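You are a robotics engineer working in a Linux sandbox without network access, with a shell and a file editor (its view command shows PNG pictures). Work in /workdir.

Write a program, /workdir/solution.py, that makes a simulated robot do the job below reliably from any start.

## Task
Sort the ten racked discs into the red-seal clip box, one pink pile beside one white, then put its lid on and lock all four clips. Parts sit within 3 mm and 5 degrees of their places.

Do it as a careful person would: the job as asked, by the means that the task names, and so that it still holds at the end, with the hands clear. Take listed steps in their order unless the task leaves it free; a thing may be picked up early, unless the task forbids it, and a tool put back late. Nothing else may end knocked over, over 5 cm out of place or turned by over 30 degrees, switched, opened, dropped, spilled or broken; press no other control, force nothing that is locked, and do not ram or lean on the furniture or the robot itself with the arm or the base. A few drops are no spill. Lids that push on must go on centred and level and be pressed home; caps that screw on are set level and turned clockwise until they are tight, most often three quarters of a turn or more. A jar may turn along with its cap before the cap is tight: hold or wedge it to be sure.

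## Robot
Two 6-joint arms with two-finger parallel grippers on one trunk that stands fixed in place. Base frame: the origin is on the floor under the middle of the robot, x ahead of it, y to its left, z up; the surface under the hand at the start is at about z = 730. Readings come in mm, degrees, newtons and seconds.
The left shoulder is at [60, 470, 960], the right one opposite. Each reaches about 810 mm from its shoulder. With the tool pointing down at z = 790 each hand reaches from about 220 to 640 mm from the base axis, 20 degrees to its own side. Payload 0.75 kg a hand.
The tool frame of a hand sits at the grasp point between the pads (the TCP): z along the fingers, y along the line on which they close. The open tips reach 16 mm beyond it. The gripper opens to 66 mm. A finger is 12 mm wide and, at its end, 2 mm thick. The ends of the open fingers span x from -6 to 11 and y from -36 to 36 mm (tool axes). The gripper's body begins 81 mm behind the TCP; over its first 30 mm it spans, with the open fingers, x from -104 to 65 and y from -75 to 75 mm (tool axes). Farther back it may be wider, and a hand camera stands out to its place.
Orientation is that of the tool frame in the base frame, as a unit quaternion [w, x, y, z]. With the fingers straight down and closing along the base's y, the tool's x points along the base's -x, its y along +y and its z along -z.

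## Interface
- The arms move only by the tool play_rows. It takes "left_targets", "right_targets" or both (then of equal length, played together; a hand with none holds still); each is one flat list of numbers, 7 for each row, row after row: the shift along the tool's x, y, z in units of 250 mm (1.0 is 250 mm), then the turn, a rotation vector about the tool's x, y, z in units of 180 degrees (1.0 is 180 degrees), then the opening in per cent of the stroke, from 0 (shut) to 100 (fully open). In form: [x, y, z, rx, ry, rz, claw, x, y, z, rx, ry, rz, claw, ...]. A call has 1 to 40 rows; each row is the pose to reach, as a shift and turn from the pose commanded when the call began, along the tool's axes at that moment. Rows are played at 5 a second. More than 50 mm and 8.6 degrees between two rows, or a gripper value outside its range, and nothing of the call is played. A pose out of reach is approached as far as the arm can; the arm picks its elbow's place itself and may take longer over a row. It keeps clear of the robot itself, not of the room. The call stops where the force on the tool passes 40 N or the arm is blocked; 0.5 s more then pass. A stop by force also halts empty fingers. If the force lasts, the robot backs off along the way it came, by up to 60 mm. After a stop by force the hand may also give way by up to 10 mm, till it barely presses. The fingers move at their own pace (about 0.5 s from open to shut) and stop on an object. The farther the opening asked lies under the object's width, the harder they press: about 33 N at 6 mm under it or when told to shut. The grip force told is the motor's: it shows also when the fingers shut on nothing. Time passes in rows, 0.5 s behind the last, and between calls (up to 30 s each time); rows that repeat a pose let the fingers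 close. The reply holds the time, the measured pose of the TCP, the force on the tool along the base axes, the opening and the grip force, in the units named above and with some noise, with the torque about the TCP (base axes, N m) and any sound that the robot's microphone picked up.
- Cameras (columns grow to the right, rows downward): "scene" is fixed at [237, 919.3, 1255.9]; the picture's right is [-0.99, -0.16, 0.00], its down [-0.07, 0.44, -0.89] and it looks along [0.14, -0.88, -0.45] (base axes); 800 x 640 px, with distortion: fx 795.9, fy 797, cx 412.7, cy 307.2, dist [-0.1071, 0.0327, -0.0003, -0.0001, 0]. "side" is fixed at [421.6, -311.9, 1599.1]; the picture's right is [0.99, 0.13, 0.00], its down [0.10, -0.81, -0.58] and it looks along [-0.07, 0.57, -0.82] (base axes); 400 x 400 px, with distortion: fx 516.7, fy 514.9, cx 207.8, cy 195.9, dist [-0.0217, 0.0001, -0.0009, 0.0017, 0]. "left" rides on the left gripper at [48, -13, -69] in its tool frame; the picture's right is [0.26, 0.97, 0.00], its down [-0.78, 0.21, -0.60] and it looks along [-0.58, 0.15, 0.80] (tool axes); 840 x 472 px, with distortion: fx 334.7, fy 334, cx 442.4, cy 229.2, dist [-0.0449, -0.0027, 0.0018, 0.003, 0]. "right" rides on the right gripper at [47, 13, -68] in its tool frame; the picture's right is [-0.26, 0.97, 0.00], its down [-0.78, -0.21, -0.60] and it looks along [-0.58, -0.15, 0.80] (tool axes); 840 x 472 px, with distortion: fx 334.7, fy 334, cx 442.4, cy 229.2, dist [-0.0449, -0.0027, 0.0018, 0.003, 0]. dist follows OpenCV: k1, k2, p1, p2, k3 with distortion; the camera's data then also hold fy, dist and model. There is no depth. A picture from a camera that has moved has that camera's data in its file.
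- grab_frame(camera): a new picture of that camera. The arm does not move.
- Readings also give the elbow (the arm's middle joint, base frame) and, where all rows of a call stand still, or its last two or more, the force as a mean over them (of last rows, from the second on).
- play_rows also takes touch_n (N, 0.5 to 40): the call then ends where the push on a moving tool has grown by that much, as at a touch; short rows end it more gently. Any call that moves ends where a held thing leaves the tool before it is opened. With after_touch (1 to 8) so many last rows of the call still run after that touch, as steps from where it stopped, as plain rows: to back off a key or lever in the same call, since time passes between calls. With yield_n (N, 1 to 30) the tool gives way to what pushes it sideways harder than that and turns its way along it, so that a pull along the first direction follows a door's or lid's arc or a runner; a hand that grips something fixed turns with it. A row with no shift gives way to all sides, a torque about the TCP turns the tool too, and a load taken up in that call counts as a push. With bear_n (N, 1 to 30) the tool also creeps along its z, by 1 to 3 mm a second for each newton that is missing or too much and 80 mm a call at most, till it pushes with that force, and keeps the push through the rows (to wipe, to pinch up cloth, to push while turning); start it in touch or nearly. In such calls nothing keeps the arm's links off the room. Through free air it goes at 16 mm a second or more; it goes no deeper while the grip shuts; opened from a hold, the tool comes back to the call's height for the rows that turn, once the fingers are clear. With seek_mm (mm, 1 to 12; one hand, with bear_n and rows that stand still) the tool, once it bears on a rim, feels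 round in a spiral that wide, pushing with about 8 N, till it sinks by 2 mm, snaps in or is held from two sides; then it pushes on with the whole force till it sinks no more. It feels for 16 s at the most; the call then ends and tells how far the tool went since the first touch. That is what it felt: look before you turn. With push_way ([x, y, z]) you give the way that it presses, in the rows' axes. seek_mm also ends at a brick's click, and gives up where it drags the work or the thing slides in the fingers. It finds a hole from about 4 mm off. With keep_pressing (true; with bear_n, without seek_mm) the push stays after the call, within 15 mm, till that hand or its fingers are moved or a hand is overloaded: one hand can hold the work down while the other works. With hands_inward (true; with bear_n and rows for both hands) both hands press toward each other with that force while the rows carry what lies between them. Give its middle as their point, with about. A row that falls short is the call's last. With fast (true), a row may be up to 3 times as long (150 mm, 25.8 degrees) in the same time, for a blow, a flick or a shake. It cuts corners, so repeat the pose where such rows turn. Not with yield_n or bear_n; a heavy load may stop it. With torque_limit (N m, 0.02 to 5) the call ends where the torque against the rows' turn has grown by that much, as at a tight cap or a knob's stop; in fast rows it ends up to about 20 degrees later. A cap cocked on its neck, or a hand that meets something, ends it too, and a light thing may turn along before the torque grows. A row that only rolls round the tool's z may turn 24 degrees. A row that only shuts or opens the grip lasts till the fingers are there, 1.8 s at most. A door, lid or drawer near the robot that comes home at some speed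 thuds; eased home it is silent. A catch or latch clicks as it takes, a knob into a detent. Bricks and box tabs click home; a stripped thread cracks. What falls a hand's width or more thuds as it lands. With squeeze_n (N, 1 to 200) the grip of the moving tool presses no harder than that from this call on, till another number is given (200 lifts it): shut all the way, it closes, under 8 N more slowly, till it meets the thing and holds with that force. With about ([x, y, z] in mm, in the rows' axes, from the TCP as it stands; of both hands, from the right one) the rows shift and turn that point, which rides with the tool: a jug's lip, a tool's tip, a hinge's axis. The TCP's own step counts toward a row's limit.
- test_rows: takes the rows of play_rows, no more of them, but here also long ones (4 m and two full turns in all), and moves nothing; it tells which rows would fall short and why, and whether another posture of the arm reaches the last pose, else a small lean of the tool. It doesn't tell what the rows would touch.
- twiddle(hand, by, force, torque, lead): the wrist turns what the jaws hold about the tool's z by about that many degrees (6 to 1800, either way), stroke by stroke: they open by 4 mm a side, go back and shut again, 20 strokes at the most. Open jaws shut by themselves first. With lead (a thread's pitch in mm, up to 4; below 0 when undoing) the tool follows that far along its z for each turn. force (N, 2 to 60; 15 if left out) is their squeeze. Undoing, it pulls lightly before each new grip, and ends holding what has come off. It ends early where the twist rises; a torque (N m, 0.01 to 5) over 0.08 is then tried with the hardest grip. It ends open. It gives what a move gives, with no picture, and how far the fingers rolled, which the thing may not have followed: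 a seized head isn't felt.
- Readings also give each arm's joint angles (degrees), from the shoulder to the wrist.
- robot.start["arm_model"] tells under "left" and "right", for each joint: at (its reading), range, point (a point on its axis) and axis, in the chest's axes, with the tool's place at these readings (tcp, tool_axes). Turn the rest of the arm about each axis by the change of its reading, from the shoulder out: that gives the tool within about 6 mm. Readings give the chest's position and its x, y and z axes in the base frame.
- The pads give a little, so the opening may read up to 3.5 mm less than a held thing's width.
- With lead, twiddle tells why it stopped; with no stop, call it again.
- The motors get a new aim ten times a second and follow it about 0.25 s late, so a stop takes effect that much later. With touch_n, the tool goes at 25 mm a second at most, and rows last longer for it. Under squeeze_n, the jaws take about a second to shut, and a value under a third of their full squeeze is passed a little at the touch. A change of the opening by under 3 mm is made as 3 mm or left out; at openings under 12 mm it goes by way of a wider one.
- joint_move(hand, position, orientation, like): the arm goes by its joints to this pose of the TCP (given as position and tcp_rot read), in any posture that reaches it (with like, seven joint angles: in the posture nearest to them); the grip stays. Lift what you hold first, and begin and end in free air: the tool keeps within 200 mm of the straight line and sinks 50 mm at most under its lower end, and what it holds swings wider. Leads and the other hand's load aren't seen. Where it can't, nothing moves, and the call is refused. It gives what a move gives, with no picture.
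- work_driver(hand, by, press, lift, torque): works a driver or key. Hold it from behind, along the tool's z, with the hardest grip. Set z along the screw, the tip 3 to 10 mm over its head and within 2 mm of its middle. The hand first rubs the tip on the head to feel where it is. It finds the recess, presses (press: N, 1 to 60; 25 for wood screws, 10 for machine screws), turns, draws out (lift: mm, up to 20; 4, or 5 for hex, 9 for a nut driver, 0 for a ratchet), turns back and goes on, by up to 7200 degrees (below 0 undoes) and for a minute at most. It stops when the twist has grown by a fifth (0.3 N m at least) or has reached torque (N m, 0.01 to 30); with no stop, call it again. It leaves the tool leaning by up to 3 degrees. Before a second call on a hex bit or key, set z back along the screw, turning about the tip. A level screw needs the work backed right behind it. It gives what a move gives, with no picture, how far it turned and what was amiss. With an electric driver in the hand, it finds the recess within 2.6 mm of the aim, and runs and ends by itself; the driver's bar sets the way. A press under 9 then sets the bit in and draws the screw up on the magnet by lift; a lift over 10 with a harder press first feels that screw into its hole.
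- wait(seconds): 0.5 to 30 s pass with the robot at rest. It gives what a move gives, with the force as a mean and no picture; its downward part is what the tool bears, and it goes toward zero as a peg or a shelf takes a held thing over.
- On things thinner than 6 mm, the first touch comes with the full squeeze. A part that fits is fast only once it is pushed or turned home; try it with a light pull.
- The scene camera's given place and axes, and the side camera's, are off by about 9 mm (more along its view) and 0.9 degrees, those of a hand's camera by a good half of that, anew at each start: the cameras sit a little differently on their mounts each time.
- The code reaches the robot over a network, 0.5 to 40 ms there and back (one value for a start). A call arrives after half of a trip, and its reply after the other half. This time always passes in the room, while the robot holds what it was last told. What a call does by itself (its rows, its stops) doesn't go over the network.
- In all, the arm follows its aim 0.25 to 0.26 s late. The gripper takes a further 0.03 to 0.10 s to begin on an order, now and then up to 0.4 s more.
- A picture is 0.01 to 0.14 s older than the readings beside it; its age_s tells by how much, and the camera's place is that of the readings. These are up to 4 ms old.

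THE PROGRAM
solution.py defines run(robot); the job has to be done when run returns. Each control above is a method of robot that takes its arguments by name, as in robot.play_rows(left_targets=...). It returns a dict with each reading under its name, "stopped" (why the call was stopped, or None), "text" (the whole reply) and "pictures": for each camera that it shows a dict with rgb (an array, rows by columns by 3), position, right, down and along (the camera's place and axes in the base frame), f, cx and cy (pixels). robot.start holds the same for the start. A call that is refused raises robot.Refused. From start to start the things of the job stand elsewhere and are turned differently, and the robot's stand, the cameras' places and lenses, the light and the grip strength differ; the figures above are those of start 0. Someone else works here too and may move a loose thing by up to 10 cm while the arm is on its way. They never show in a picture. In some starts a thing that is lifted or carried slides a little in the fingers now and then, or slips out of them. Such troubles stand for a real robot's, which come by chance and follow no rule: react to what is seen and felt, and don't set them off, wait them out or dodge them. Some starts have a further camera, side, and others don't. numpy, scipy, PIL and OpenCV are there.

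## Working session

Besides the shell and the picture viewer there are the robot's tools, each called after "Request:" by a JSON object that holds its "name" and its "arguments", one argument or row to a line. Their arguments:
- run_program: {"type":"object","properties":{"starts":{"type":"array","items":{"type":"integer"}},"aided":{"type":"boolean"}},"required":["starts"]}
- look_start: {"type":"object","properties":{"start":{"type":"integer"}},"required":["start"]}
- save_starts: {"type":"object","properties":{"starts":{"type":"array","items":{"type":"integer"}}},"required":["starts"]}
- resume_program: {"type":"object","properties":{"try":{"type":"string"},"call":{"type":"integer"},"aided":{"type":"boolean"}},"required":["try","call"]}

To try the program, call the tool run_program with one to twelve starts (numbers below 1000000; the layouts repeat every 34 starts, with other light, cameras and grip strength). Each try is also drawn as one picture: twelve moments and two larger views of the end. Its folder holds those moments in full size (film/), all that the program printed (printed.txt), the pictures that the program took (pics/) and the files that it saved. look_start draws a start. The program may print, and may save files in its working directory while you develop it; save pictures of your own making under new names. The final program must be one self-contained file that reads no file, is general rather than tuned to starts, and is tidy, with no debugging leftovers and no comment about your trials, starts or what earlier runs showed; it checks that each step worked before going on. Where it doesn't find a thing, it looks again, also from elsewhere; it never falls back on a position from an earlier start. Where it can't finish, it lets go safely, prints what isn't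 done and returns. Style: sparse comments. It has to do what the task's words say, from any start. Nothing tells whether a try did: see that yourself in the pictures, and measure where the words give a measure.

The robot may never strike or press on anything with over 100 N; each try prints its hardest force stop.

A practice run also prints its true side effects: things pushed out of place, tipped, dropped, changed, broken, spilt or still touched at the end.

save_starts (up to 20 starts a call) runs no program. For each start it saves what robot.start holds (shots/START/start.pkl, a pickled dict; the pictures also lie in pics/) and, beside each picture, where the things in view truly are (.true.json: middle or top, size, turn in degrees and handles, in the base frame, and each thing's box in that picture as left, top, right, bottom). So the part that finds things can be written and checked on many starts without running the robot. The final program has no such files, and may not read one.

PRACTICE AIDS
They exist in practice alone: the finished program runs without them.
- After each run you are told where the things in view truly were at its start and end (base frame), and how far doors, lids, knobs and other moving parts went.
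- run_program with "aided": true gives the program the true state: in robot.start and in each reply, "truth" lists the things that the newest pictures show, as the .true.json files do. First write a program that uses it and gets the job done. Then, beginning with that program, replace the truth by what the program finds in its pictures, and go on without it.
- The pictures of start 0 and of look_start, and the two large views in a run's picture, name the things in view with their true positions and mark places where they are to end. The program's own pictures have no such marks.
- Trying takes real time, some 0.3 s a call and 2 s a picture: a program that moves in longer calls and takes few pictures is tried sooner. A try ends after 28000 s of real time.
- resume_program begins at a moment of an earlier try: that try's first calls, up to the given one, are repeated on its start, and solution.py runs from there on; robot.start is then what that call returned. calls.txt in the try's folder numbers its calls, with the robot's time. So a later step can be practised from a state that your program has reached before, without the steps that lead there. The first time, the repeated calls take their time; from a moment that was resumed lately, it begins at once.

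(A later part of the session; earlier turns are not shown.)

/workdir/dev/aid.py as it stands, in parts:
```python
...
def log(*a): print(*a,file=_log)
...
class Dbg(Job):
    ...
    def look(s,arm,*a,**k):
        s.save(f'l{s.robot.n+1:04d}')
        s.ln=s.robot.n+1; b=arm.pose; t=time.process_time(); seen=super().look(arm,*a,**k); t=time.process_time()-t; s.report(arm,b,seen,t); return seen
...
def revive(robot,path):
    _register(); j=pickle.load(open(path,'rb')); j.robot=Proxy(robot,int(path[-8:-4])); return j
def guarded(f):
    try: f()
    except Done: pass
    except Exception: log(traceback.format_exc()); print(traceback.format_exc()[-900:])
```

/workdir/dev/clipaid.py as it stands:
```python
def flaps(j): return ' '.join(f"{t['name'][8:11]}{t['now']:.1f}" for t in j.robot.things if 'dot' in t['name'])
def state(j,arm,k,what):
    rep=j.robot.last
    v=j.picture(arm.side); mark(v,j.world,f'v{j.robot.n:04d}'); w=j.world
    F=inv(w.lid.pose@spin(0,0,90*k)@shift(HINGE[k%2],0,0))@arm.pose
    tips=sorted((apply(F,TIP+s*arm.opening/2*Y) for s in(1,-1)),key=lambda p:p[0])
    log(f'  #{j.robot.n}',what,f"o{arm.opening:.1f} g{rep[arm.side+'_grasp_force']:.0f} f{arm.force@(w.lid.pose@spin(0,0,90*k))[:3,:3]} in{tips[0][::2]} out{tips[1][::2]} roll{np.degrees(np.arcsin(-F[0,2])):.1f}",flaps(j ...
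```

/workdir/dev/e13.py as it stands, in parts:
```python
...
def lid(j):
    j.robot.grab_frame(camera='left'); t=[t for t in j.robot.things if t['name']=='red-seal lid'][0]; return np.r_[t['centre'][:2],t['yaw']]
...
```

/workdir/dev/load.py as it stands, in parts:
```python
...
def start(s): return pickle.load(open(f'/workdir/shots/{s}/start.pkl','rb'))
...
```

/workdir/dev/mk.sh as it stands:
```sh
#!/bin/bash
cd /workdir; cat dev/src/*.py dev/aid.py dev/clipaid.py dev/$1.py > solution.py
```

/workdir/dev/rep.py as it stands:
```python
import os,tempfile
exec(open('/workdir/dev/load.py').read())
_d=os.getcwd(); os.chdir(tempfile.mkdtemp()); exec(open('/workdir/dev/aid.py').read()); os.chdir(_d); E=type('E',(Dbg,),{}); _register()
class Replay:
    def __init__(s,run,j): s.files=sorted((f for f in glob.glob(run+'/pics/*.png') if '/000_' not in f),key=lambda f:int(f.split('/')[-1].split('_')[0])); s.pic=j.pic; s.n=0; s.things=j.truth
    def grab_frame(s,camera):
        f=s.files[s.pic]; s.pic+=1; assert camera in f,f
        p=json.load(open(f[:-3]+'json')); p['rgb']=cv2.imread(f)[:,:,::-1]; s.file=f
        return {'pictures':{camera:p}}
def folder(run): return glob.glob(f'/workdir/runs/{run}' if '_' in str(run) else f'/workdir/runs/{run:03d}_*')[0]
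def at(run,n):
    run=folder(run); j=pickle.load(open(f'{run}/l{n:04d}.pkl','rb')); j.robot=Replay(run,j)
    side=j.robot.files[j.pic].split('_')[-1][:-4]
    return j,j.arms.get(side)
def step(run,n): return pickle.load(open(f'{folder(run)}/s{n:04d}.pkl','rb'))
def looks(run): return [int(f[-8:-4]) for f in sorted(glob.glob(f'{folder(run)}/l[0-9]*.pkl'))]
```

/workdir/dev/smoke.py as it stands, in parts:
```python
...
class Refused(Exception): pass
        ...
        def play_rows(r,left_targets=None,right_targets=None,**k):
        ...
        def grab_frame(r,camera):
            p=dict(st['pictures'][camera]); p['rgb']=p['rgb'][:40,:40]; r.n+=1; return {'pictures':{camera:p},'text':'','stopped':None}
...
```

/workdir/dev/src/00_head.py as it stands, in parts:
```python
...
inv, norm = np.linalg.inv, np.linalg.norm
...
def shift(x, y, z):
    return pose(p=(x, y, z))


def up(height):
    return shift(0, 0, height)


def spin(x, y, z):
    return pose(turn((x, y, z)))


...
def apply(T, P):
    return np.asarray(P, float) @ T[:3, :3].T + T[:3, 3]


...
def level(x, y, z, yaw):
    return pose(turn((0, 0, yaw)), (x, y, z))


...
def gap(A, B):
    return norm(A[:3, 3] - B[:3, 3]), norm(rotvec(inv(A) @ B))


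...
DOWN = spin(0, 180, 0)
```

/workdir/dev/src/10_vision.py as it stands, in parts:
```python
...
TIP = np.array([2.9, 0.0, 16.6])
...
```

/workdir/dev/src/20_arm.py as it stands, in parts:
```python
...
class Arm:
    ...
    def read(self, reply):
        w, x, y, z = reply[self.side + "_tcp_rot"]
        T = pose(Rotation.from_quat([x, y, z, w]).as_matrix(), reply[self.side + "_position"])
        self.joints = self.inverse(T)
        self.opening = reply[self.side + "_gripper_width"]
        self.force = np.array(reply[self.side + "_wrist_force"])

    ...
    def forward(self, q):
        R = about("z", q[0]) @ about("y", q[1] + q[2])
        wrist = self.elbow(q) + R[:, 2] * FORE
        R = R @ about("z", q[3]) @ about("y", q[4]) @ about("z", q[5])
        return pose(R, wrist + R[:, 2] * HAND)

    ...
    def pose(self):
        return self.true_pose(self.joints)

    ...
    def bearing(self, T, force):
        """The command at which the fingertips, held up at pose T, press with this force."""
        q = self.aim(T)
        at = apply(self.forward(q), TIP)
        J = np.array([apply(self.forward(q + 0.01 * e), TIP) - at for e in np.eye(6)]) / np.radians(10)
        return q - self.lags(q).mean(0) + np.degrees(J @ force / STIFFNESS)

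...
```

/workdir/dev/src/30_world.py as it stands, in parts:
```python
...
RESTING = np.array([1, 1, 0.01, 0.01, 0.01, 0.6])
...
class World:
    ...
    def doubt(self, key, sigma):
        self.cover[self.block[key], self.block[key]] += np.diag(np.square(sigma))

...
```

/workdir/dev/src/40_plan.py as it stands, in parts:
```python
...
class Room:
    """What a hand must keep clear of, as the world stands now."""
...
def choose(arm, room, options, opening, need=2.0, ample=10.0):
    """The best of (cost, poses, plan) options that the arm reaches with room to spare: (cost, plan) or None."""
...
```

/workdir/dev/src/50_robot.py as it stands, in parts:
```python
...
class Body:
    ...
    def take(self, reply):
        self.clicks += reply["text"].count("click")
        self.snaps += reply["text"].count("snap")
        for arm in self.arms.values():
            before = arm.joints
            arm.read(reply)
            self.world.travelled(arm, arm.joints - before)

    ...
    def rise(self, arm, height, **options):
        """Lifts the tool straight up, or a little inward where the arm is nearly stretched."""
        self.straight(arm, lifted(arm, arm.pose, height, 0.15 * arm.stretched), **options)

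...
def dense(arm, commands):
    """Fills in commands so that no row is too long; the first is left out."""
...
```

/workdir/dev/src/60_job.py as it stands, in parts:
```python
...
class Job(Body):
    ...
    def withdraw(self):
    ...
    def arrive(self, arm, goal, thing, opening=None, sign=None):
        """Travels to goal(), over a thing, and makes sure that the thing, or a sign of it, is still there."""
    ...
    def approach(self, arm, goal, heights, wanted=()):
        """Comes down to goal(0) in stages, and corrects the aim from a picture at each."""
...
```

```bash
cd /workdir; for d in runs/0{6[5-9],7*,8[0-6]}_*; do n=$(grep -c '^J' $d/log.txt 2>/dev/null); echo "$d $n: $(grep '^J' $d/log.txt | grep -v '^J [lr] k' | cut -c1-110 | head -7 | tr '\n' ';')"; done 2>/dev/null
```

```text
runs/065_start131 0: 
runs/066_start103 : 
runs/067_start103 : 
runs/068_start103 0: 
runs/069_start113 0: 
runs/070_start111 0: 
runs/071_start114 0: 
runs/072_start111 0: 
runs/073_start113 0: 
runs/074_start113 0: 
runs/075_start113 29: J#512 first o61.0/60.8 g0 f[ 10. -16.   1.] in[-49.2   0.2  23.8] out[10.9  0.2 13.7] box[0. 0. 0.] y26 t0 sli;J#514 call o61.0/60.8 g0 f[-4.  6.  4.] in[-47.3  -0.5  18.3] out[12.9 -0.6  8.5] box[0. 0. 0.] y26 t0 slip[0.;J#516 call o61.0/60.8 g0 f[-1. -1. -7.] in[-50.    0.   24.6] out[10.1 -0.  14. ] box[0. 0. 0.] y26 t0 slip[0.;J#518 call o61.0/60.8 g0 f[-8. 16. -4.] in[-48.4   1.6  24.8] out[11.7  1.6 14.9] box[0. 0. 0.] y26 t0 slip[0.;J#520 row o61.0/60.8 g0 f[ 1. -1.  3.] in[-47.8   0.3  19. ] out[12.4  0.4  9.2] box[0. 0. 0.] y26 t0 slip[0. ;J#522 row o61.0/60.8 g0 f[-1.  1.  4.] in[-47.8   0.7  16.5] out[12.4  0.8  6.6] box[0. 0. 0.] y26 t0 slip[0. ;J#524 row o61.0/60.8 g0 f[-1.  2.  5.] in[-48.1   1.   12.6] out[12.1  1.1  2.6] box[0.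 0. 0.] y26 t0 slip[0. ;
runs/076_start113 25: J TROUBLE the right arm did not get there (it fell short);J TROUBLE the right arm did not get there (it fell short);J TROUBLE the left arm did not get there (stopped in row 4 (left hand): the force on the tool passed its limit;J TROUBLE the right arm did not get there (it fell short);J TROUBLE the lid has moved;
runs/077_start111 16: 
runs/078_start111 14: J TROUBLE a clip did not click;
runs/079_start111 20: 
runs/080_start111 12: J one ...........n[70mm 141d s7.4 f-3];J both .n[4mm 6d s5.7 f-5]..........;J onefar ............;J one ...........n[2mm 7d s5.1 f-5];J both .....n[2mm 0d s1.0 f-7]......;J onefar ............;J one ..........d[2mm 8d s5.3 f24].;
runs/081_start111 5: J 0,6 .....|.....|...[3mm 9d s4.8]|.....;J 15,6 .....|...[2mm 5d s3.0][2mm 6d s5.1]|.....|.[2mm 6d s2.9];J 32,6 .TR[2mm 6d s5.7]|.....|.[4mm 6d s1.9]|.[3mm 6d s3.4];J 35,0 TR[3mm 3d s0.9]|...[4mm 6d s5.0]|[3mm 5d s5.4][4mm 6d s7.4]|.TR[3mm 1d s2.6];J 0,30 .....|.....|.....|.....;
runs/082_start111 5: J 0,30,20 .....|.....|.....|.....|..[4mm 6d s7.1];J 0,20,20 .....|.....|[3mm 4d s3.8]....|.....|[1mm 0d s1.7]..[4mm 7d s6.8];J 55,0,20 .....|..TR[12mm 4d s11.7]|.....|..[7mm 8d s8.7]|...[4mm 3d s5.0].;J 35,0,8 ...[5mm 7d s7.0]|[4mm 5d s6.1][4mm 6d s8.2]|TR[4mm 6d s4.7]|[4mm 5d s5.7]|.[13mm 11d s14.6];J 35,25,20 .....|.....|..TR[6mm 10d s16.0]|[4mm 5d s14.5]....|.....;
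runs/083_start111 4: J TROUBLE the lid has moved;J 35,0,20 .[4mm 0d s0.9][8mm 1d s0.3]|.[3mm 0d s0.8][7mm 1d s0.6]|[7mm 1d s1.3];J 0,6,20 .[4mm 1d s0.9][5mm 0d s1.3]|.[5mm 0d s0.8][5mm 0d s1.1]|[3mm 0d s0.8][6mm 8d s6.9]|[3mm 0d s1.0][4mm ;J 35,0,12 [4mm 1d s0.8][3mm 0d s0.4][5mm 1d s0.5]|[3mm 1d s0.7][3mm 0d s0.6][4mm 0d s0.8][4mm 1d s1.1][4mm 0d ;
runs/084_start111 23: J TROUBLE a clip did not click;J TROUBLE the left arm did not get there (it fell short);
runs/085_start113 17: J TROUBLE the right arm did not get there (it fell short);J TROUBLE the lid has moved;J TROUBLE no arm reaches far enough at the lid;J TROUBLE the right arm did not get there (stopped in row 3 (right hand): the force on the tool passed its lim;J TROUBLE the right arm did not get there (it fell short);J TROUBLE the lid is not where it was;J TROUBLE the lid is not where it was;
runs/086_start113 10: J time_s: 620.6 | left_position: [249.1, 471.4, 1082.1] | left_tcp_rot: [-0.004, -0.052, 0.999, 0.0] | left_wr;J zero every row is in reach;J up every row is in reach;J r01 every row is in reach;J r0-1 every row is in reach;J r11 every row is in reach;J r1-1 every row is in reach;
```

```bash
cd /workdir; grep -h '^J [lr] k' runs/07[6-9]_*/log.txt runs/08[45]_*/log.txt | python3 -c "
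import sys,re
rows=[]
for l in sys.stdin:
    m=re.match(r'J (\w) k(\d) \[([^\]]*)\] (\d+)mm (\d+)d slip ([\d.na]+)',l)
    if not m: continue
    p=[float(x) for x in m.group(3).split()]; rows.append((int(m.group(2))%2,*p,int(m.group(4)),int(m.group(5)),float(m.group(6))))
import collections
c=collections.defaultdict(list)
for r in rows: c[(r[0],abs(r[4])>0)].append(r[-1]>2.5)
for k,v in sorted(c.items()): print(k,len(v),sum(v))
print([r for r in rows if r[-1]>2.5])
"; cat dev/p8.py; sed -n '/^FINGER_HULLS/,/^PALM/p;/^TIP/p' dev/src/*.py | head -30; grep -n "LID_SHAPE\|def flap_haze" -A3 dev/src/*.py | head -40
```

```text
(0, False) 9 0
(0, True) 16 2
(1, False) 12 0
(1, True) 12 5
[(1, -48.0, 0.0, 90.0, 12.0, 2, 6, 4.4), (1, -48.0, 0.0, -90.0, 12.0, 9, 5, 2.9), (0, -48.0, 0.0, -90.0, -20.0, 21, 2, 3.6), (1, -48.0, 0.0, 90.0, -12.0, 3, 2, 4.2), (0, -48.0, 0.0, -90.0, -12.0, 3, 1, 4.1), (1, -48.0, 0.0, 90.0, 12.0, 1, 4, 3.1), (1, -48.0, 0.0, 90.0, 12.0, 4, 7, 4.6)]


class P(Dbg):
    def rub_lid(s,arm,radius): return False
    def lid_misfit(s): return Job.lid_misfit(s)
    def save(s,name): pass
def tr(j):
    d={t['name']:t for t in j.robot.things}; return d.get('red-seal clip box'),d.get('red-seal lid')
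def probe(robot):
    j=P(Proxy(robot)); w=j.world
    while j.uncalibrated or j.lost: j.next_step()()
    for trial in range(5):
        name='C'
        for a in j.arms.values(): a.whim=5.
        try:
            while j.lost: j.survey()
            j.pick_lid()
        except Trouble as e: log('TROUBLE pick',e); j.withdraw(); continue
        arm=w.lid.parent; b0=None
        for k in range(3):
            if not isinstance(w.lid.parent,Arm): break
            held=w.lid.local; c=np.sign(apply(inv(w.lid.local),TIP)[:2]); before=w.box.pose; ok=True
            try: j.lay_lid()
            except Trouble as e: log('TROUBLE lay',e); ok=False; j.withdraw()
        B,L=tr(j)
        if B and L:
            T=level(*B['centre'],B['yaw']); T=T@spin(0,0,180) if T[:,0]@w.lid.pose[:,0]<0 else T
            hs=apply(w.lid.pose,np.array([[1,1,0],[1,-1,0],[-1,1,0],[-1,-1,0]])*(*c*(LID-5),1))[:,2]-LID_ON_BOX-TABLE
            log('S',name,arm.side[0],'ok' if ok else 'NO','snap',j.snaps,'true z',L['centre'][2]-792,'T',L['tilt'],'off',apply(inv(T),L['centre'])[:2]*c,'yaw',((L['yaw']-B['yaw']+90)%180-90)*c[0]*c[1],'h',hs,'box',B['centre'][:2],B['yaw'],'misfit %.1f'%j.lid_misfit())
        if j.snaps: break
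        j.lid_on=False; w.place(w.box,w.box.pose,2*RESTING)
def run(robot):
    guarded(lambda:probe(robot))
FINGER_HULLS = (np.array([(x, y, z) for x in (-2.5, 8.5) for y, z in ((-0.5, 17.5), (2.5, 17.5))]
                         + [(x, y, -21) for x in (-17, 16) for y in (3, 19)]),
                np.array([(x, y, z) for y in (4, 28) for x, z in
                          ((15, -21), (25, -33), (30, -44), (29, -54), (24, -62), (-30, -60), (-26, -46))]
                         + [(-17, 3, -21), (-17, 19, -21), (16, 3, -21), (16, 19, -21)], float))
TIP = np.array([2.9, 0.0, 16.6])
TIP = np.array([2.9, 0.0, 16.6])


def finger_outline(opening):
    parts = []
    for (a, b, n, inward), sign in itertools.product(FINGER_LINES, (1, -1)):
        t, mirror = np.linspace(0, 1, n)[:, None], np.array([1, sign, 1])
        way = np.subtract(b, a)
        parts.append(((a + t * way + opening / 2 * Y) * mirror, 0 * t + unit(way) * mirror,
                      0 * t - np.multiply(inward, mirror)))
    return Edges("any", *map(np.vstack, zip(*parts)))


def fit_mount(shots, mount):
    """The hand camera's true pose on the tool, from (view, opening) pairs that show the fingers."""
    across, along = np.arange(-13, 13.1, 1.0), np.arange(-26, 26.1, 2.0)
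    moves = np.stack(np.meshgrid(across, across, along), -1).reshape(-1, 3)
    score = 0
    for view, opening in shots:
        edges = finger_outline(opening)
        normal = Match(view, edges, inv(mount), 2).normal
        uv = view.project(apply(inv(mount), edges.points) - moves[:, None])
        light = cv2.GaussianBlur(view.channels["light"], (0, 0), 1.5)
        # A finger's face may shine nearly as bright as the wall, so beyond a true edge the picture has to be plain.
dev/src/30_world.py:346:def flap_haze(view, lid, k, wall):
dev/src/30_world.py-347-    """How much lighter than the table it is where flap k would stand out; None if the picture cannot tell."""
dev/src/30_world.py-348-    F = lid @ spin(0, 0, 90 * k) @ shift(HINGE[k % 2], 0, 1)
dev/src/30_world.py-349-    eye = apply(inv(F), view.pose[:3, 3])
--
dev/src/40_plan.py:22:LID_SHAPE = np.vstack([grid((-1, 1), (-1, 1), (-7.5, 3)) * (*half, 1) for half in
dev/src/40_plan.py-23-                       (LID, (HINGE[0] + FLAP_LENGTH, FLAP_HALF[0]), (FLAP_HALF[1], HINGE[1] + FLAP_LENGTH))])
dev/src/40_plan.py-24-DISC_SHAPE = np.vstack([circle(DISC_R, 12) + Y, circle(DISC_R, 12) - Y])
dev/src/40_plan.py-25-
--
dev/src/40_plan.py:61:            self.load = [Solid(apply(held.local, LID_SHAPE if held.kind == "lid" else DISC_SHAPE), 0)]
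dev/src/40_plan.py-62-
dev/src/40_plan.py-63-    def clearance(self, T, opening):
dev/src/40_plan.py-64-        P = apply(inv(T), self.points)
```

```bash
cd /workdir; printf 'def run(robot):\n    pass\n' > solution.py; grep -h '^J [lr] k' runs/07[6-9]_*/log.txt runs/08[45]_*/log.txt | grep -E "slip ([3-9]|[12][0-9]|2\.[5-9])" | cut -c1-420; for s in 156:575 157:557 161:535; do awk -v n=${s#*:} '$1>=n && $1<=n+13' runs/096_start${s%:*}/calls.txt | tr '\n' ';' | sed 's/ s play_rows//g'; echo; done
```

```text
J r k3 (-48, 0, 90, 0) 6mm 2d slip 6.4 8sg0 7pg1 1pg4 1pg5 1pg3 1pg8 1pg8 1pg13 1pg13C 1pg2[3mm 0d t0 s2.3] 10pg0[1mm 2d t0 s9.0] 11sg0 5sg0
J l k1 (-48, 0, -90, 0) 2mm 0d slip 3.9 7sg0 7pg2 1pg2 1pg3 1pg1 1pg3 1pg7 1pg13 1pg4[1mm 0d t0 s4.2] 10pg1 11sg0 5sg0
J l k1 (-48, 0, 90, 0) 2mm 0d slip 8.3 7sg0 7pg2 1pg2 1pg2 1pg3 1pg2 1pg7 1pg14 1pg4[1mm 0d t0 s8.6] 10pg0 10sg0 5sg0
J r k3 (-48, 0, 90, 0) 4mm 0d slip 2.5 8sg0 7pg2 1pg2 1pg2 1pg2 1pg2 1pg7 1pg14 1pg3[3mm 1d t0 s2.0] 10pg0 11sg0 5sg0
J l k1 (-48, 0, 90, 0) V0 5mm 0d slip 2.9 |o50.9/45.5 g19 f20 in-47.4,-1.6 b-1C |o51.7/50.9 g4 f22 in-51.2,-1.7 b-4[4mm 0d t0 s2.4] |o51.5/50.9 g3 f11 in-51.2,-1.6 b-4 |o51.3/50.9 g2 f-2 in-51.0,-1.3 b-5 |o50.6/50.9 g0 f-8 in-43.8,13.5 b-5 |o50.6/50.9 g0 f-8 in-32.2,43.3 b-5
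J l k3 (-48, 0, -90, 0) V-1.5 7mm 6d slip 5.2 |o51.7/45.5 g19 f19 in-49.4,-1.2 b-4C |o51.8/50.2 g4 f20 in-49.3,-1.3 b-4 |o51.8/50.2 g5 f8 in-49.6,-1.1 b-4 |o50.6/50.2 g0 f-1 in-48.8,-0.4 b-5 |o50.6/50.2 g0 f-9 in-45.1,13.3 b-5 |o50.6/50.2 g0 f-7 in-36.1,42.2 b-5
J l k1 (-48, 0, 90, 0) V0 5mm 0d slip 15.4 |o51.3/45.5 g18 f22 in-47.7,-1.4 b-1 |o52.0/51.3 g4 f26 in-51.4,-1.6 b-5[4mm 0d t0 s16.9] |o52.0/51.3 g4 f12 in-51.3,-1.5 b-5 |o51.1/51.3 g1 f-1 in-50.4,-0.9 b-5 |o50.8/51.3 g0 f-8 in-45.3,15.5 b-5 |o50.8/51.3 g0 f-7 in-35.2,45.7 b-5
J l k3 (-48, 0, -90, 0) V-1 9mm 14d slip 12.7 |o50.0/45.5 g16 f23 in-46.2,-1.4 b-2 |o50.4/49.0 g4 f20 in-46.3,-1.3 b-2 |o50.4/49.0 g4 f9 in-46.4,-1.2 b-2 |o49.0/49.0 g0 f-8 in-41.7,19.5 b-2 |o49.0/49.0 g0 f-8 in-31.9,52.0 b-2
J l k0 (-48, 0, 90, 0) V-1.5 6mm 5d slip 7.8 |o51.7/45.5 g18 f18 in-48.1,-1.5 b-1 |o51.8/50.2 g7 f18 in-48.1,-1.4 b-1 |o51.8/50.2 g7 f8 in-48.3,-1.3 b-1 |o49.9/50.2 g0 f-0 in-48.2,-0.6 b-4[5mm 5d t0 s8.2] |o49.9/50.2 g0 f-8 in-45.1,15.3 b-4 |o49.9/50.2 g0 f-6 in-37.0,45.8 b-4
J l k1 (-48, 0, 90, 0) VNone 7mm 6d slip 6.4 |o52.7/48.5 g12 f23 in-49.2,-1.4 b-1 |o52.6/48.5 g11 f12 in-49.2,-1.3 b-1 |o52.0/48.5 g11 f2 in-48.8,-1.2 b-1 |o49.0/48.5 g0 f-8 in-43.3,11.0 b-7[6mm 6d t0 s6.6] |o49.0/48.5 g0 f-6 in-34.7,39.6 b-7
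J l k1 (-48, 0, 90, 0) V(10, 5, 2, 1) 3mm 5d slip 4.4 |16 o52.7/48.5 g12 f21 in-48.8,-1.8 b0C |18 o52.7/48.5 g12 f21 in-48.8,-1.8 b0 |20 o52.9/48.5 g7 f21 in-48.9,-1.8 b0 |22 o53.3/48.5 g3 f22 in-49.1,-1.8 b0 |24 o53.3/48.5 g4 f22 in-49.1,-1.8 b-1 |26 o53.3/48.5 g3 f12 in-49.2,-1.7 b-1 |28 o47.7/48.5 g6 f1 in-45.8,-1.2 b-3[2mm 5d t0 s4.6] |30 o49.0/48.5 g0 f-8 in-39.6,13.5 b-3 |32 o49.0/48.5 g0 f-8 in-29.6,42.0 b-3
J l k3 (-48, 0, -90, 0) V(1,) 11mm 21d slip 5.0 |2 o60.8/60.8 g0 f9 in0.1,-10.9 b-6[11mm 22d t0 s5.7] |22 o45.2/40.8 g13 f25 in-45.1,-1.2 b-11C |24 o46.4/40.8 g4 f25 in-45.1,-1.3 b-11 |26 o47.5/40.8 g2 f12 in-45.6,-1.3 b-11 |28 o47.0/40.8 g1 f1 in-45.7,-1.0 b-11 |30 o39.8/40.8 g0 f-7 in-36.3,9.9 b-11 |32 o39.8/40.8 g0 f-8 in-23.4,36.0 b-11
J l k1 (-48, 0, 90, 0) V(10, 5, 2, 1) 28mm 57d slip 6.3 TR: commanded pose is now the measured one) |15 o50.9/51.5 g2 f-0 in-49.7,-1.3 b-11[29mm 59d t1 s4.5] |19 o50.4/51.5 g0 f0 in-49.8,0.6 b-11[2mm 0d t0 s11.7]
J l k1 [-48   0  90  12] 2mm 6d slip 4.4 |18 o51.8/45.5 g20 f21 in-48.0,-0.7 b-1C |24 o50.8/50.6 g0 f-8 in-40.6,14.9 b-1[1mm 6d t0 s4.8]
J l k3 [-48   0 -90  12] 9mm 5d slip 2.9 |2 o60.8/60.8 g0 f10 in0.4,-9.9 b-4[4mm 6d t0 s3.6] |18 o51.7/45.5 g19 f22 in-49.2,-0.5 b-4C
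J l k2 [-48   0 -90 -20] 21mm 2d slip 3.6 |16 o51.8/48.5 g9 f22 in-48.4,0.4 b-1C |22 o50.9/50.6 g0 f-6 in-44.5,12.3 b-21[19mm 1d t0 s3.7]
J l k1 [-48   0  90 -12] 3mm 2d slip 4.2 |20 o51.5/51.4 g1 f0 in-48.4,-0.0 b-3[2mm 3d t0 s3.7]
J l k2 [-48   0 -90 -12] 3mm 1d slip 4.1 |20 o51.7/51.5 g0 f0 in-47.1,2.4 b-2[2mm 1d t0 s3.9]
J l k1 [-48   0  90  12] 1mm 4d slip 3.1 |22 o51.7/51.5 g0 f-8 in-44.3,11.0 b-0[0mm 4d t0 s3.3]
J l k1 [-48   0  90  12] 4mm 7d slip 4.6 |20 o52.0/51.9 g0 f-1 in-48.2,0.7 b-4[4mm 7d t0 s4.6]
575 686.4 s grab_frame;576 691.4;577 691.4 s grab_frame;578 692.8;579 692.8 s grab_frame;580 694.0;581 695.2;582 707.5;583 708.8;584 710.1;585 710.1 s grab_frame;586 712.6;587 712.6 s grab_frame;588 714.0;
557 666.1 s grab_frame;558 671.1;559 671.1 s grab_frame;560 672.5;561 673.7;562 674.8;563 674.8 s grab_frame;564 676.0;565 677.2;566 678.3;567 685.9;568 686.6;569 688.0;570 688.0 s grab_frame;
535 618.7 s grab_frame;536 623.7;537 623.7 s grab_frame;538 625.1;539 626.2;540 626.2 s grab_frame;541 627.4;542 628.5;543 629.6;544 637.4;545 638.1;546 639.4;547 639.4 s grab_frame;548 646.9;
```

Request:
{"name": "resume_program", "arguments": {
  "try": "096_start156",
  "call": 582,
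  "aided": true
}}

```text
start 156: the program ran to its end; ended at 708 s after 0 calls; force stops 0; side effects: red box/cap is still touched; red box flap2 is still touched; picture: runs/097_start156/film.png
truly, at the start (base frame, mm): red-seal clip box middle [352.0, 151.0, 760.0], turned -81.0 degrees; greeting disc middle [352.0, 358.0, 775.0], turned -95.0 degrees; greeting disc middle [388.0, 355.0, 775.0], turned -95.0 degrees; greeting disc middle [424.0, 352.0, 775.0], turned -95.0 degrees; greeting disc middle [460.0, 349.0, 775.0], turned -95.0 degrees; greeting disc middle [496.0, 345.0, 775.0], turned -95.0 degrees; greeting disc middle [296.0, 0.0, 775.0], turned -90.0 degrees; greeting disc middle [332.0, 0.0, 775.0], turned -90.0 degrees; greeting disc middle [368.0, 0.0, 775.0], turned -90.0 degrees; greeting disc middle [404.0, 0.0, 775.0], turned -90.0 degrees; greeting disc middle [440.0, -1.0, 775.0], turned -90.0 degrees; red-seal lid middle [487.0, 164.0, 776.0], turned -81.0 degrees; disc rack middle [368.0, 0.0, 744.0], turned -90.0 degrees; red lid one-dot clip middle [502.0, 72.0, 780.0], turned to 0.0 degrees (shut 90.0, open 0.0); red lid four-dot clip middle [423.0, 153.0, 780.0], turned to 0.0 degrees (shut 90.0, open 0.0); red lid three-dot clip middle [472.0, 255.0, 780.0], turned to 0.0 degrees (shut 90.0, open 0.0)
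truly, at the end (base frame, mm): red-seal clip box middle [352.0, 155.0, 760.0], turned -80.0 degrees; greeting disc middle [346.0, 191.0, 733.0], turned -163.0 degrees; greeting disc middle [359.0, 121.0, 736.0], turned -174.0 degrees; greeting disc middle [346.0, 191.0, 736.0], turned -164.0 degrees; greeting disc middle [346.0, 190.0, 734.0], turned -164.0 degrees; greeting disc middle [359.0, 122.0, 734.0], turned 49.0 degrees; greeting disc middle [358.0, 120.0, 737.0], turned 19.0 degrees; greeting disc middle [346.0, 190.0, 738.0], turned 13.0 degrees; greeting disc middle [361.0, 122.0, 733.0], turned 6.0 degrees; greeting disc middle [346.0, 190.0, 737.0], turned 13.0 degrees; greeting disc middle [345.0, 190.0, 740.0], turned 21.0 degrees; red-seal lid middle [352.0, 155.0, 792.0], turned -80.0 degrees; red lid two-dot clip middle [407.0, 165.0, 785.0], turned to 90.0 degrees (shut 90.0, open 0.0); red lid one-dot clip middle [367.0, 74.0, 785.0], turned to 90.0 degrees (shut 90.0, open 0.0); red lid four-dot clip middle [288.0, 144.0, 795.0], turned to 0.0 degrees (shut 90.0, open 0.0); red lid three-dot clip middle [336.0, 246.0, 795.0], turned to 0.0 degrees (shut 90.0, open 0.0)
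truly, parts that move: red lid one-dot clip turns from 90 (shut) to 0 (open) degrees: 0 at the start, 0 to 90 on the way, 90 at the end; red lid four-dot clip turns from 90 (shut) to 0 (open) degrees: 0 at the start, 0 to 0 on the way, 0 at the end; red lid three-dot clip turns from 90 (shut) to 0 (open) degrees: 0 at the start, 0 to 0 on the way, 0 at the end; red lid two-dot clip turns from 90 (shut) to 0 (open) degrees: 0 at the start, 0 to 90 on the way, 90 at the end
```

Request:
{"name": "resume_program", "arguments": {
  "try": "096_start157",
  "call": 567,
  "aided": true
}}

```text
start 157: the program ran to its end; ended at 686 s after 0 calls; force stops 0; side effects: red box/cap is still touched; red box flap2 is still touched; picture: runs/098_start157/film.png
truly, at the start (base frame, mm): red-seal clip box middle [311.0, 50.0, 760.0], turned 148.0 degrees; greeting disc middle [349.0, 252.0, 775.0], turned -111.0 degrees; greeting disc middle [382.0, 239.0, 775.0], turned -111.0 degrees; greeting disc middle [416.0, 226.0, 775.0], turned -111.0 degrees; greeting disc middle [449.0, 212.0, 775.0], turned -111.0 degrees; greeting disc middle [483.0, 199.0, 775.0], turned -111.0 degrees; greeting disc middle [339.0, -179.0, 775.0], turned -64.0 degrees; greeting disc middle [371.0, -163.0, 775.0], turned -64.0 degrees; greeting disc middle [404.0, -147.0, 775.0], turned -64.0 degrees; greeting disc middle [436.0, -131.0, 775.0], turned -64.0 degrees; greeting disc middle [468.0, -115.0, 775.0], turned -64.0 degrees; red-seal lid middle [489.0, 40.0, 776.0], turned -91.0 degrees; red lid three-dot clip middle [491.0, 133.0, 780.0], turned to 0.0 degrees (shut 90.0, open 0.0); disc rack middle [416.0, 226.0, 744.0], turned -111.0 degrees; red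 lid four-dot clip middle [424.0, 42.0, 780.0], turned to 0.0 degrees (shut 90.0, open 0.0); disc rack middle [404.0, -147.0, 744.0], turned -64.0 degrees
truly, at the end (base frame, mm): red-seal clip box middle [312.0, 50.0, 760.0], turned 149.0 degrees; greeting disc middle [281.0, 68.0, 733.0], turned -114.0 degrees; greeting disc middle [343.0, 32.0, 733.0], turned -128.0 degrees; greeting disc middle [283.0, 67.0, 736.0], turned -113.0 degrees; greeting disc middle [282.0, 69.0, 734.0], turned -114.0 degrees; greeting disc middle [343.0, 32.0, 736.0], turned -128.0 degrees; greeting disc middle [342.0, 31.0, 734.0], turned -84.0 degrees; greeting disc middle [282.0, 69.0, 737.0], turned -154.0 degrees; greeting disc middle [342.0, 31.0, 737.0], turned -86.0 degrees; greeting disc middle [281.0, 68.0, 738.0], turned -157.0 degrees; greeting disc middle [282.0, 68.0, 740.0], turned -154.0 degrees; red-seal lid middle [312.0, 50.0, 792.0], turned 149.0 degrees; red lid two-dot clip middle [283.0, 2.0, 785.0], turned to 90.0 degrees (shut 90.0, open 0.0); red lid three-dot clip middle [391.0, 2.0, 795.0], turned to 0.0 degrees (shut 90.0, open 0.0); red lid four-dot clip middle [345.0, 105.0, 795.0], turned to 0.0 degrees (shut 90.0, open 0.0); red lid one-dot clip middle [233.0, 97.0, 795.0], turned to 0.0 degrees (shut 90.0, open 0.0)
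truly, parts that move: red lid three-dot clip turns from 90 (shut) to 0 (open) degrees: 0 at the start, 0 to 0 on the way, 0 at the end; red lid four-dot clip turns from 90 (shut) to 0 (open) degrees: 0 at the start, 0 to 0 on the way, 0 at the end; red lid one-dot clip turns from 90 (shut) to 0 (open) degrees: 0 at the start, 0 to 0 on the way, 0 at the end; red lid two-dot clip turns from 90 (shut) to 0 (open) degrees: 0 at the start, 0 to 90 on the way, 90 at the end
```

Request:
{"name": "resume_program", "arguments": {
  "try": "096_start161",
  "call": 544,
  "aided": true
}}

```text
start 161: the program ran to its end; ended at 637 s after 0 calls; force stops 0; side effects: red box/cap is still touched; red box flap1 is still touched; picture: runs/099_start161/film.png
truly, at the start (base frame, mm): red-seal clip box middle [325.0, 152.0, 760.0], turned 136.0 degrees; greeting disc middle [289.0, 365.0, 775.0], turned -83.0 degrees; greeting disc middle [325.0, 369.0, 775.0], turned -83.0 degrees; greeting disc middle [361.0, 374.0, 775.0], turned -83.0 degrees; greeting disc middle [396.0, 378.0, 775.0], turned -83.0 degrees; greeting disc middle [432.0, 382.0, 775.0], turned -83.0 degrees; greeting disc middle [259.0, -16.0, 775.0], turned -94.0 degrees; greeting disc middle [295.0, -18.0, 775.0], turned -94.0 degrees; greeting disc middle [331.0, -21.0, 775.0], turned -94.0 degrees; greeting disc middle [367.0, -24.0, 775.0], turned -94.0 degrees; greeting disc middle [403.0, -26.0, 775.0], turned -94.0 degrees; red-seal lid middle [503.0, 188.0, 776.0], turned -91.0 degrees; disc rack middle [361.0, 374.0, 744.0], turned -83.0 degrees; red lid three-dot clip middle [504.0, 280.0, 780.0], turned to 0.0 degrees (shut 90.0, open 0.0); disc rack middle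 [331.0, -21.0, 744.0], turned -94.0 degrees; red lid four-dot clip middle [438.0, 188.0, 780.0], turned to 0.0 degrees (shut 90.0, open 0.0)
truly, at the end (base frame, mm): red-seal clip box middle [323.0, 152.0, 760.0], turned 135.0 degrees; greeting disc middle [298.0, 176.0, 734.0], turned -128.0 degrees; greeting disc middle [348.0, 127.0, 734.0], turned -142.0 degrees; greeting disc middle [298.0, 177.0, 737.0], turned -128.0 degrees; greeting disc middle [297.0, 176.0, 733.0], turned -127.0 degrees; greeting disc middle [348.0, 127.0, 736.0], turned -141.0 degrees; greeting disc middle [347.0, 127.0, 733.0], turned -143.0 degrees; greeting disc middle [297.0, 176.0, 736.0], turned -140.0 degrees; greeting disc middle [350.0, 127.0, 739.0], turned -142.0 degrees; greeting disc middle [298.0, 177.0, 738.0], turned -140.0 degrees; greeting disc middle [299.0, 175.0, 740.0], turned -147.0 degrees; red-seal lid middle [323.0, 152.0, 792.0], turned -44.0 degrees; red lid one-dot clip middle [383.0, 94.0, 785.0], turned to 90.0 degrees (shut 90.0, open 0.0); red lid four-dot clip middle [285.0, 112.0, 785.0], turned to 90.0 degrees (shut 90.0, open 0.0); red lid two-dot clip middle [362.0, 191.0, 785.0], turned to 90.0 degrees (shut 90.0, open 0.0); disc rack middle [330.0, -20.0, 744.0], turned -94.0 degrees
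truly, parts that move: red lid three-dot clip turns from 90 (shut) to 0 (open) degrees: 0 at the start, 0 to 0 on the way, 0 at the end; red lid four-dot clip turns from 90 (shut) to 0 (open) degrees: 0 at the start, 0 to 90 on the way, 90 at the end; red lid one-dot clip turns from 90 (shut) to 0 (open) degrees: 0 at the start, 0 to 90 on the way, 90 at the end; red lid two-dot clip turns from 90 (shut) to 0 (open) degrees: 0 at the start, 0 to 90 on the way, 90 at the end
```

```bash
cd /workdir; cat dev/src/20_arm.py | sed -n 20,131p; cat > dev/p9.py <<'E'
class E(Dbg):
    def state(j):
        j.robot.grab_frame(camera='scene'); T=j.robot.things
        B=[t for t in T if t['name']=='red-seal clip box'][0]; F=level(*B['centre'],B['yaw'])
        ds=sorted((apply(inv(F),t['centre']) for t in T if t['name']=='greeting disc'),key=lambda p:(p[0]>0,p[2]))
        return F,np.array([np.mean([d[:2] for d in ds if d[0]*s>0] or [[np.nan]*2],0) for s in (1,-1)])
    def cycles(j,name,x,y,lift,fast,n):
        w=j.world; arm=j.arms['left']; roll,opening=18,30
        grips=[level(x,y,-2,yaw)@spin(roll,0,0)@DOWN@shift(*-TIP-(opening/2*Y*s)) for yaw in range(0,360,90) for s in (1,-1)]
        grips=[G for G in grips if min(apply(G,TIP+q*opening/2*Y)[2] for q in (1,-1))>-2.1]
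        best=choose(arm,Room(w,[w.lid,w.box]),[(0,[w.lid.pose@H@G,up(100)@w.lid.pose@H@G],H@G) for G in grips for H in (spin(0,0,0),spin(0,0,180))],opening)
        goal=lambda h=45: up(h)@w.lid.pose@best[1]
        j.arrive(arm,goal,w.lid,opening); j.approach(arm,goal,(24,),[w.lid])
        first=prev=j.state(); out=[]
        for i in range(n):
            seq=(((16,0),(7,0),(0,14),(0,20),(0,20),(0,20))+lift); seq=seq*(40//len(seq))
            cs=[arm.bearing(goal(h),-f*Z) for h,f in seq]
            rep=j.robot.play_rows(left_targets=arm.rows(cs,[opening]*len(cs)),**({'fast':True} if fast else {})); j.take(rep); arm.command=cs[-1]
            bad=rep['stopped'] or 'out of reach' in rep['text']
            if bad: arm.command,arm.in_step=arm.joints,False
            now=j.state(); d,a=gap(prev[0],now[0]); sl=np.nanmax(norm(now[1]-prev[1],axis=1)); prev=now
            out.append('TR'*bool(bad)+(f'[{d:.0f}mm {a:.0f}d s{sl:.1f}]' if a>2.5 or sl>1.9 else '.'))
            d,a=gap(first[0],now[0])
            if d>6 or a>6 or bad: break
        RES.setdefault(name,[]).append(''.join(out)); j.rise(arm,25,step=9); w.doubt(w.lid,6*RESTING); j.look(arm)
RES={}
def trials(robot,run,n):
    j=revive(robot,f'/workdir/runs/{run}/s{n:04d}.pkl'); j.__class__=E; j.save=lambda name:0
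    for r in range(ROUNDS):
        for m in MODES:
            try: j.cycles(*m)
            except Trouble as e: log('J TROUBLE',e); j.withdraw()
    for k,v in RES.items(): log('J',k,sum(x.count('.') - x.count('[') for x in v),sum(x.count('[') for x in v),'|'.join(v))
ROUNDS=5
MODES=[('slow',35,0,((0,8),(0,2),(3,0),(16,0)),0,4),('now',35,0,((0,8),(10,0),(25,0),(25,0)),0,5),('row',35,0,((30,0),(30,0),(30,0),(24,0)),0,5),('fast',35,0,((90,0),(60,0),(30,0),(24,0)),1,5)]
STATES={726:('096_start159',589),773:('096_start154',606),712:('096_start162',593)}
def run(robot):
    t=robot.start['time_s']; guarded(lambda: trials(robot,*STATES[min(STATES,key=lambda k:abs(k-t))]))
E
dev/mk.sh p9
```

```text
class Arm:
    """Kinematics of one arm, and what is known of how it differs from its readings."""

    def __init__(self, side, start):
        self.side = side
        self.shoulder = np.add(start["chest position"], start["arm_model"][side]["point"][1])
        self.read(start)
        self.command = self.joints.copy()
        self.asked = self.opening
        self.given_mount = inv(self.forward(self.joints)) @ View(side, start["pictures"][side]).given
        self.error = np.zeros(len(ARM_DOUBT))
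        self.trim = np.zeros((2, 6))
        self.in_step = False
        self.whim = 0.0

    def read(self, reply):
        w, x, y, z = reply[self.side + "_tcp_rot"]
        T = pose(Rotation.from_quat([x, y, z, w]).as_matrix(), reply[self.side + "_position"])
        self.joints = self.inverse(T)
        self.opening = reply[self.side + "_gripper_width"]
        self.force = np.array(reply[self.side + "_wrist_force"])

    def elbow(self, q):
        return self.shoulder + about("z", q[0]) @ about("y", q[1])[:, 2] * UPPER

    def forward(self, q):
        R = about("z", q[0]) @ about("y", q[1] + q[2])
        wrist = self.elbow(q) + R[:, 2] * FORE
        R = R @ about("z", q[3]) @ about("y", q[4]) @ about("z", q[5])
        return pose(R, wrist + R[:, 2] * HAND)

    def inverse(self, T):
        """Joint angles with the elbow up; out of reach, those of the stretched arm."""
        w = T[:3, 3] - T[:3, 2] * HAND - self.shoulder
        waist, out = np.degrees(np.arctan2(w[1], w[0])), np.hypot(w[0], w[1])
        bend = np.arccos(np.clip((w @ w - UPPER ** 2 - FORE ** 2) / (2 * UPPER * FORE), -1, 1))
        lean = np.arctan2(out, w[2]) - np.arctan2(FORE * np.sin(bend), UPPER + FORE * np.cos(bend))
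        M = (about("z", waist) @ about("y", np.degrees(lean + bend))).T @ T[:3, :3]
        return np.r_[waist, np.degrees([lean, bend, np.arctan2(M[1, 2], M[0, 2]),
                                        np.arccos(np.clip(M[2, 2], -1, 1)), np.arctan2(M[2, 1], -M[2, 0])])]

    def true_joints(self, q, error):
        return q + error[:6] + error[6:12] * np.radians(q - JOINT_MIDDLE) + error[15:]

    def true_pose(self, q):
        return self.forward(self.true_joints(q, self.error)) @ shift(*self.error[12:15])

    @property
    def pose(self):
        return self.true_pose(self.joints)

    @property
    def stretched(self):
        return self.joints[2] < JOINT_LOW[2]

    def locate(self, change):
        """The tool's true pose with a change to the errors, and how it varies with them."""
        error = self.error + change
        q, end = self.true_joints(self.joints, error), shift(*error[12:15])
        T = self.forward(q) @ end
        J = np.array([untwist(inv(T) @ self.forward(q + 0.01 * e) @ end) / 0.01 for e in np.eye(6)]).T
        return T, np.c_[J, J * np.radians(self.joints - JOINT_MIDDLE), np.eye(6, 3), J]

    def aim(self, T):
        """The readings at which the tool truly has pose T."""
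        q = wanted = self.inverse(T @ shift(*-self.error[12:15]))
        for _ in range(2):
            q = q + wanted - self.true_joints(q, self.error)
        return q

    def reaches(self, q):
        return bool((q > JOINT_LOW).all() and (q < JOINT_HIGH).all())

    def bearing(self, T, force):
        """The command at which the fingertips, held up at pose T, press with this force."""
        q = self.aim(T)
        at = apply(self.forward(q), TIP)
        J = np.array([apply(self.forward(q + 0.01 * e), TIP) - at for e in np.eye(6)]) / np.radians(10)
        return q - self.lags(q).mean(0) + np.degrees(J @ force / STIFFNESS)

    def lags(self, q):
        """How far each joint rests from its command after turning forward, and after turning back."""
        def energy(q):
            T = self.forward(q)
            return 1.2 * self.elbow(q)[2] + 0.5 * apply(T, (0, 0, -HAND))[2] + 0.9 * apply(T, (-8, 0, -110))[2]

        rest = energy(q)
        load = np.array([rest - energy(q + 0.01 * e) for e in np.eye(6)]) / np.radians(0.01) / 300
        middle = np.array([0, 0.22, 0.16, 0, -0.05, 0]) + load * (0, 0.31, 0.21, 2.6, 1.5, 0)
        play = np.array([0.17, 0.4, 0.5, 0.25, 0.27, 0.2]) + load * (0, 0.13, 0, 0, 0, 0)
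        return np.array([middle - play, middle + play]) + self.trim

    def commands(self, path):
        """Commands that lead the sticky joints along a path of readings."""
        q, command, out = self.joints.copy(), self.command.copy(), []
        for i, goal in enumerate(path):
            if i % 4 == 0 or i == len(path) - 1:
                lags = self.lags(goal)
            moves = abs(goal - q) > 0.03
            command = np.where(moves, goal - np.where(goal > q, lags[0], lags[1]), command)
            q = np.where(moves, goal, q)
            out.append(command)
        return out

    def rows(self, commands, openings):
        home = inv(self.forward(self.command))
        rows = []
        for q, opening in zip(commands, openings):
            step = untwist(home @ self.forward(q))
            rows += [*step[:3] / 250, *step[3:] / 180, np.clip(100 * opening / STROKE, 0, 100)]
        return [float(v) for v in rows]
```

Request:
{"name": "resume_program", "arguments": {
  "try": "096_start154",
  "call": 606,
  "aided": true
}}

```text
start 154: the program ran to its end; ended at 850 s after 38 calls; force stops 0; side effects: none; picture: runs/100_start154/film.png
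truly, at the start (base frame, mm): red-seal clip box middle [400.0, 172.0, 760.0], turned 60.0 degrees; greeting disc middle [344.0, 351.0, 775.0], turned -94.0 degrees; greeting disc middle [380.0, 349.0, 775.0], turned -94.0 degrees; greeting disc middle [416.0, 347.0, 775.0], turned -94.0 degrees; greeting disc middle [452.0, 344.0, 775.0], turned -94.0 degrees; greeting disc middle [488.0, 342.0, 775.0], turned -94.0 degrees; greeting disc middle [371.0, -83.0, 775.0], turned -116.0 degrees; greeting disc middle [403.0, -98.0, 775.0], turned -116.0 degrees; greeting disc middle [436.0, -114.0, 775.0], turned -116.0 degrees; greeting disc middle [468.0, -130.0, 775.0], turned -116.0 degrees; greeting disc middle [500.0, -146.0, 775.0], turned -116.0 degrees; red-seal lid middle [585.0, 112.0, 776.0], turned -88.0 degrees; red lid four-dot clip middle [520.0, 110.0, 780.0], turned to 0.0 degrees (shut 90.0, open 0.0); disc rack middle [416.0, 347.0, 744.0], turned -94.0 degrees; red lid three-dot clip middle [583.0, 205.0, 780.0], turned to 0.0 degrees (shut 90.0, open 0.0); disc rack middle [436.0, -114.0, 744.0], turned -116.0 degrees
truly, at the end (base frame, mm): red-seal clip box middle [412.0, 160.0, 760.0], turned 62.0 degrees; greeting disc middle [428.0, 192.0, 734.0], turned -35.0 degrees; greeting disc middle [394.0, 129.0, 735.0], turned -20.0 degrees; greeting disc middle [428.0, 190.0, 736.0], turned -35.0 degrees; greeting disc middle [428.0, 192.0, 733.0], turned -34.0 degrees; greeting disc middle [394.0, 129.0, 733.0], turned -19.0 degrees; greeting disc middle [394.0, 130.0, 737.0], turned -67.0 degrees; greeting disc middle [428.0, 191.0, 740.0], turned -155.0 degrees; greeting disc middle [394.0, 129.0, 736.0], turned 100.0 degrees; greeting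 disc middle [428.0, 192.0, 737.0], turned -155.0 degrees; greeting disc middle [428.0, 191.0, 739.0], turned -155.0 degrees; red-seal lid middle [412.0, 160.0, 792.0], turned 62.0 degrees; red lid three-dot clip middle [373.0, 87.0, 785.0], turned to 90.0 degrees (shut 90.0, open 0.0); red lid four-dot clip middle [461.0, 134.0, 785.0], turned to 90.0 degrees (shut 90.0, open 0.0); red lid two-dot clip middle [363.0, 186.0, 785.0], turned to 90.0 degrees (shut 90.0, open 0.0); red lid one-dot clip middle [450.0, 233.0, 785.0], turned to 90.0 degrees (shut 90.0, open 0.0)
truly, parts that move: red lid four-dot clip turns from 90 (shut) to 0 (open) degrees: 0 at the start, 0 to 90 on the way, 90 at the end; red lid three-dot clip turns from 90 (shut) to 0 (open) degrees: 0 at the start, 0 to 90 on the way, 90 at the end; red lid one-dot clip turns from 90 (shut) to 0 (open) degrees: 0 at the start, 0 to 90 on the way, 90 at the end; red lid two-dot clip turns from 90 (shut) to 0 (open) degrees: 0 at the start, 0 to 90 on the way, 90 at the end
e "solution.py", line 2224, in <lambda>
    t=robot.start['time_s']; guarded(lambda: trials(robot,*STATES[min(STATES,key=lambda k:abs(k-t))]))
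                                             ~~~~~~^^^^^^^^^^^^^^^^^^^^^^^^^^^^^^^^^^^^^^^^^^^^^^^^^^
  File "solution.py", line 2217, in trials
    try: j.cycles(*m)
         ~~~~~~~~^^^^
  File "solution.py", line 2204, in cycles
    rep=j.robot.play_rows(left_targets=arm.rows(cs,[opening]*len(cs)),**({'fast':True} if fast else {})); j.take(rep); arm.command=cs[-1]
  File "solution.py", line 2071, in call
    s.n+=1; rep=a(*x,**kw); s.reply=rep; s.t=rep.get("time_s",s.t)
                ~^^^^^^^^^
           ~~~~~~~~~~~~^^
Refused: row 7 steps farther than a row can; nothing moved
```

```bash
cd /workdir; python3 - <<'E'
p='dev/p9.py'; s=open(p).read()
s=s.replace("            rep=j.robot.play_rows(","""            if i==0 and name not in RES: log('J steps',name,[round(gap(arm.forward(a),arm.forward(b))[0]) for a,b in zip(cs,cs[1:11])],[round(gap(arm.forward(a),arm.forward(b))[1],1) for a,b in zip(cs,cs[1:11])])
            if not fast: cs=[q for a,b in zip([arm.command]+cs,cs) for q in dense(arm,[a,b])][:40]
            rep=j.robot.play_rows(""")
s=s.replace("((30,0),(30,0),(30,0),(24,0)),0,5)","((14,0),(30,0),(30,0),(24,0)),0,5)")
open(p,'w').write(s)
E
python3 - <<'E'
exec(open('/workdir/dev/rep.py').read())
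j=step('096_start154',606); arm=j.arms['left']; w=j.world
for yaw in (0,90,180,270):
  G=w.lid.pose@level(35,0,-2,yaw)@spin(18,0,0)@DOWN@shift(*-TIP-15*Y)
  a=arm.bearing(G,-20*Z); print([np.round(gap(arm.forward(a),arm.forward(arm.bearing(up(h)@G,0*Z))),1) for h in (0,14,30,90)])
E
dev/mk.sh p9
```

```text
[array([30.1,  4.7]), array([41.6,  4.7]), array([56.1,  4.7]), array([114.2,   4.6])]
[array([26.7,  3.1]), array([39.6,  3.1]), array([55. ,  3.1]), array([114.2,   3. ])]
[array([24.7,  1.7]), array([38.3,  1.7]), array([54.2,  1.7]), array([113.9,   1.7])]
[array([27.1,  3.6]), array([39.4,  3.6]), array([54.5,  3.6]), array([113.2,   3.6])]
```

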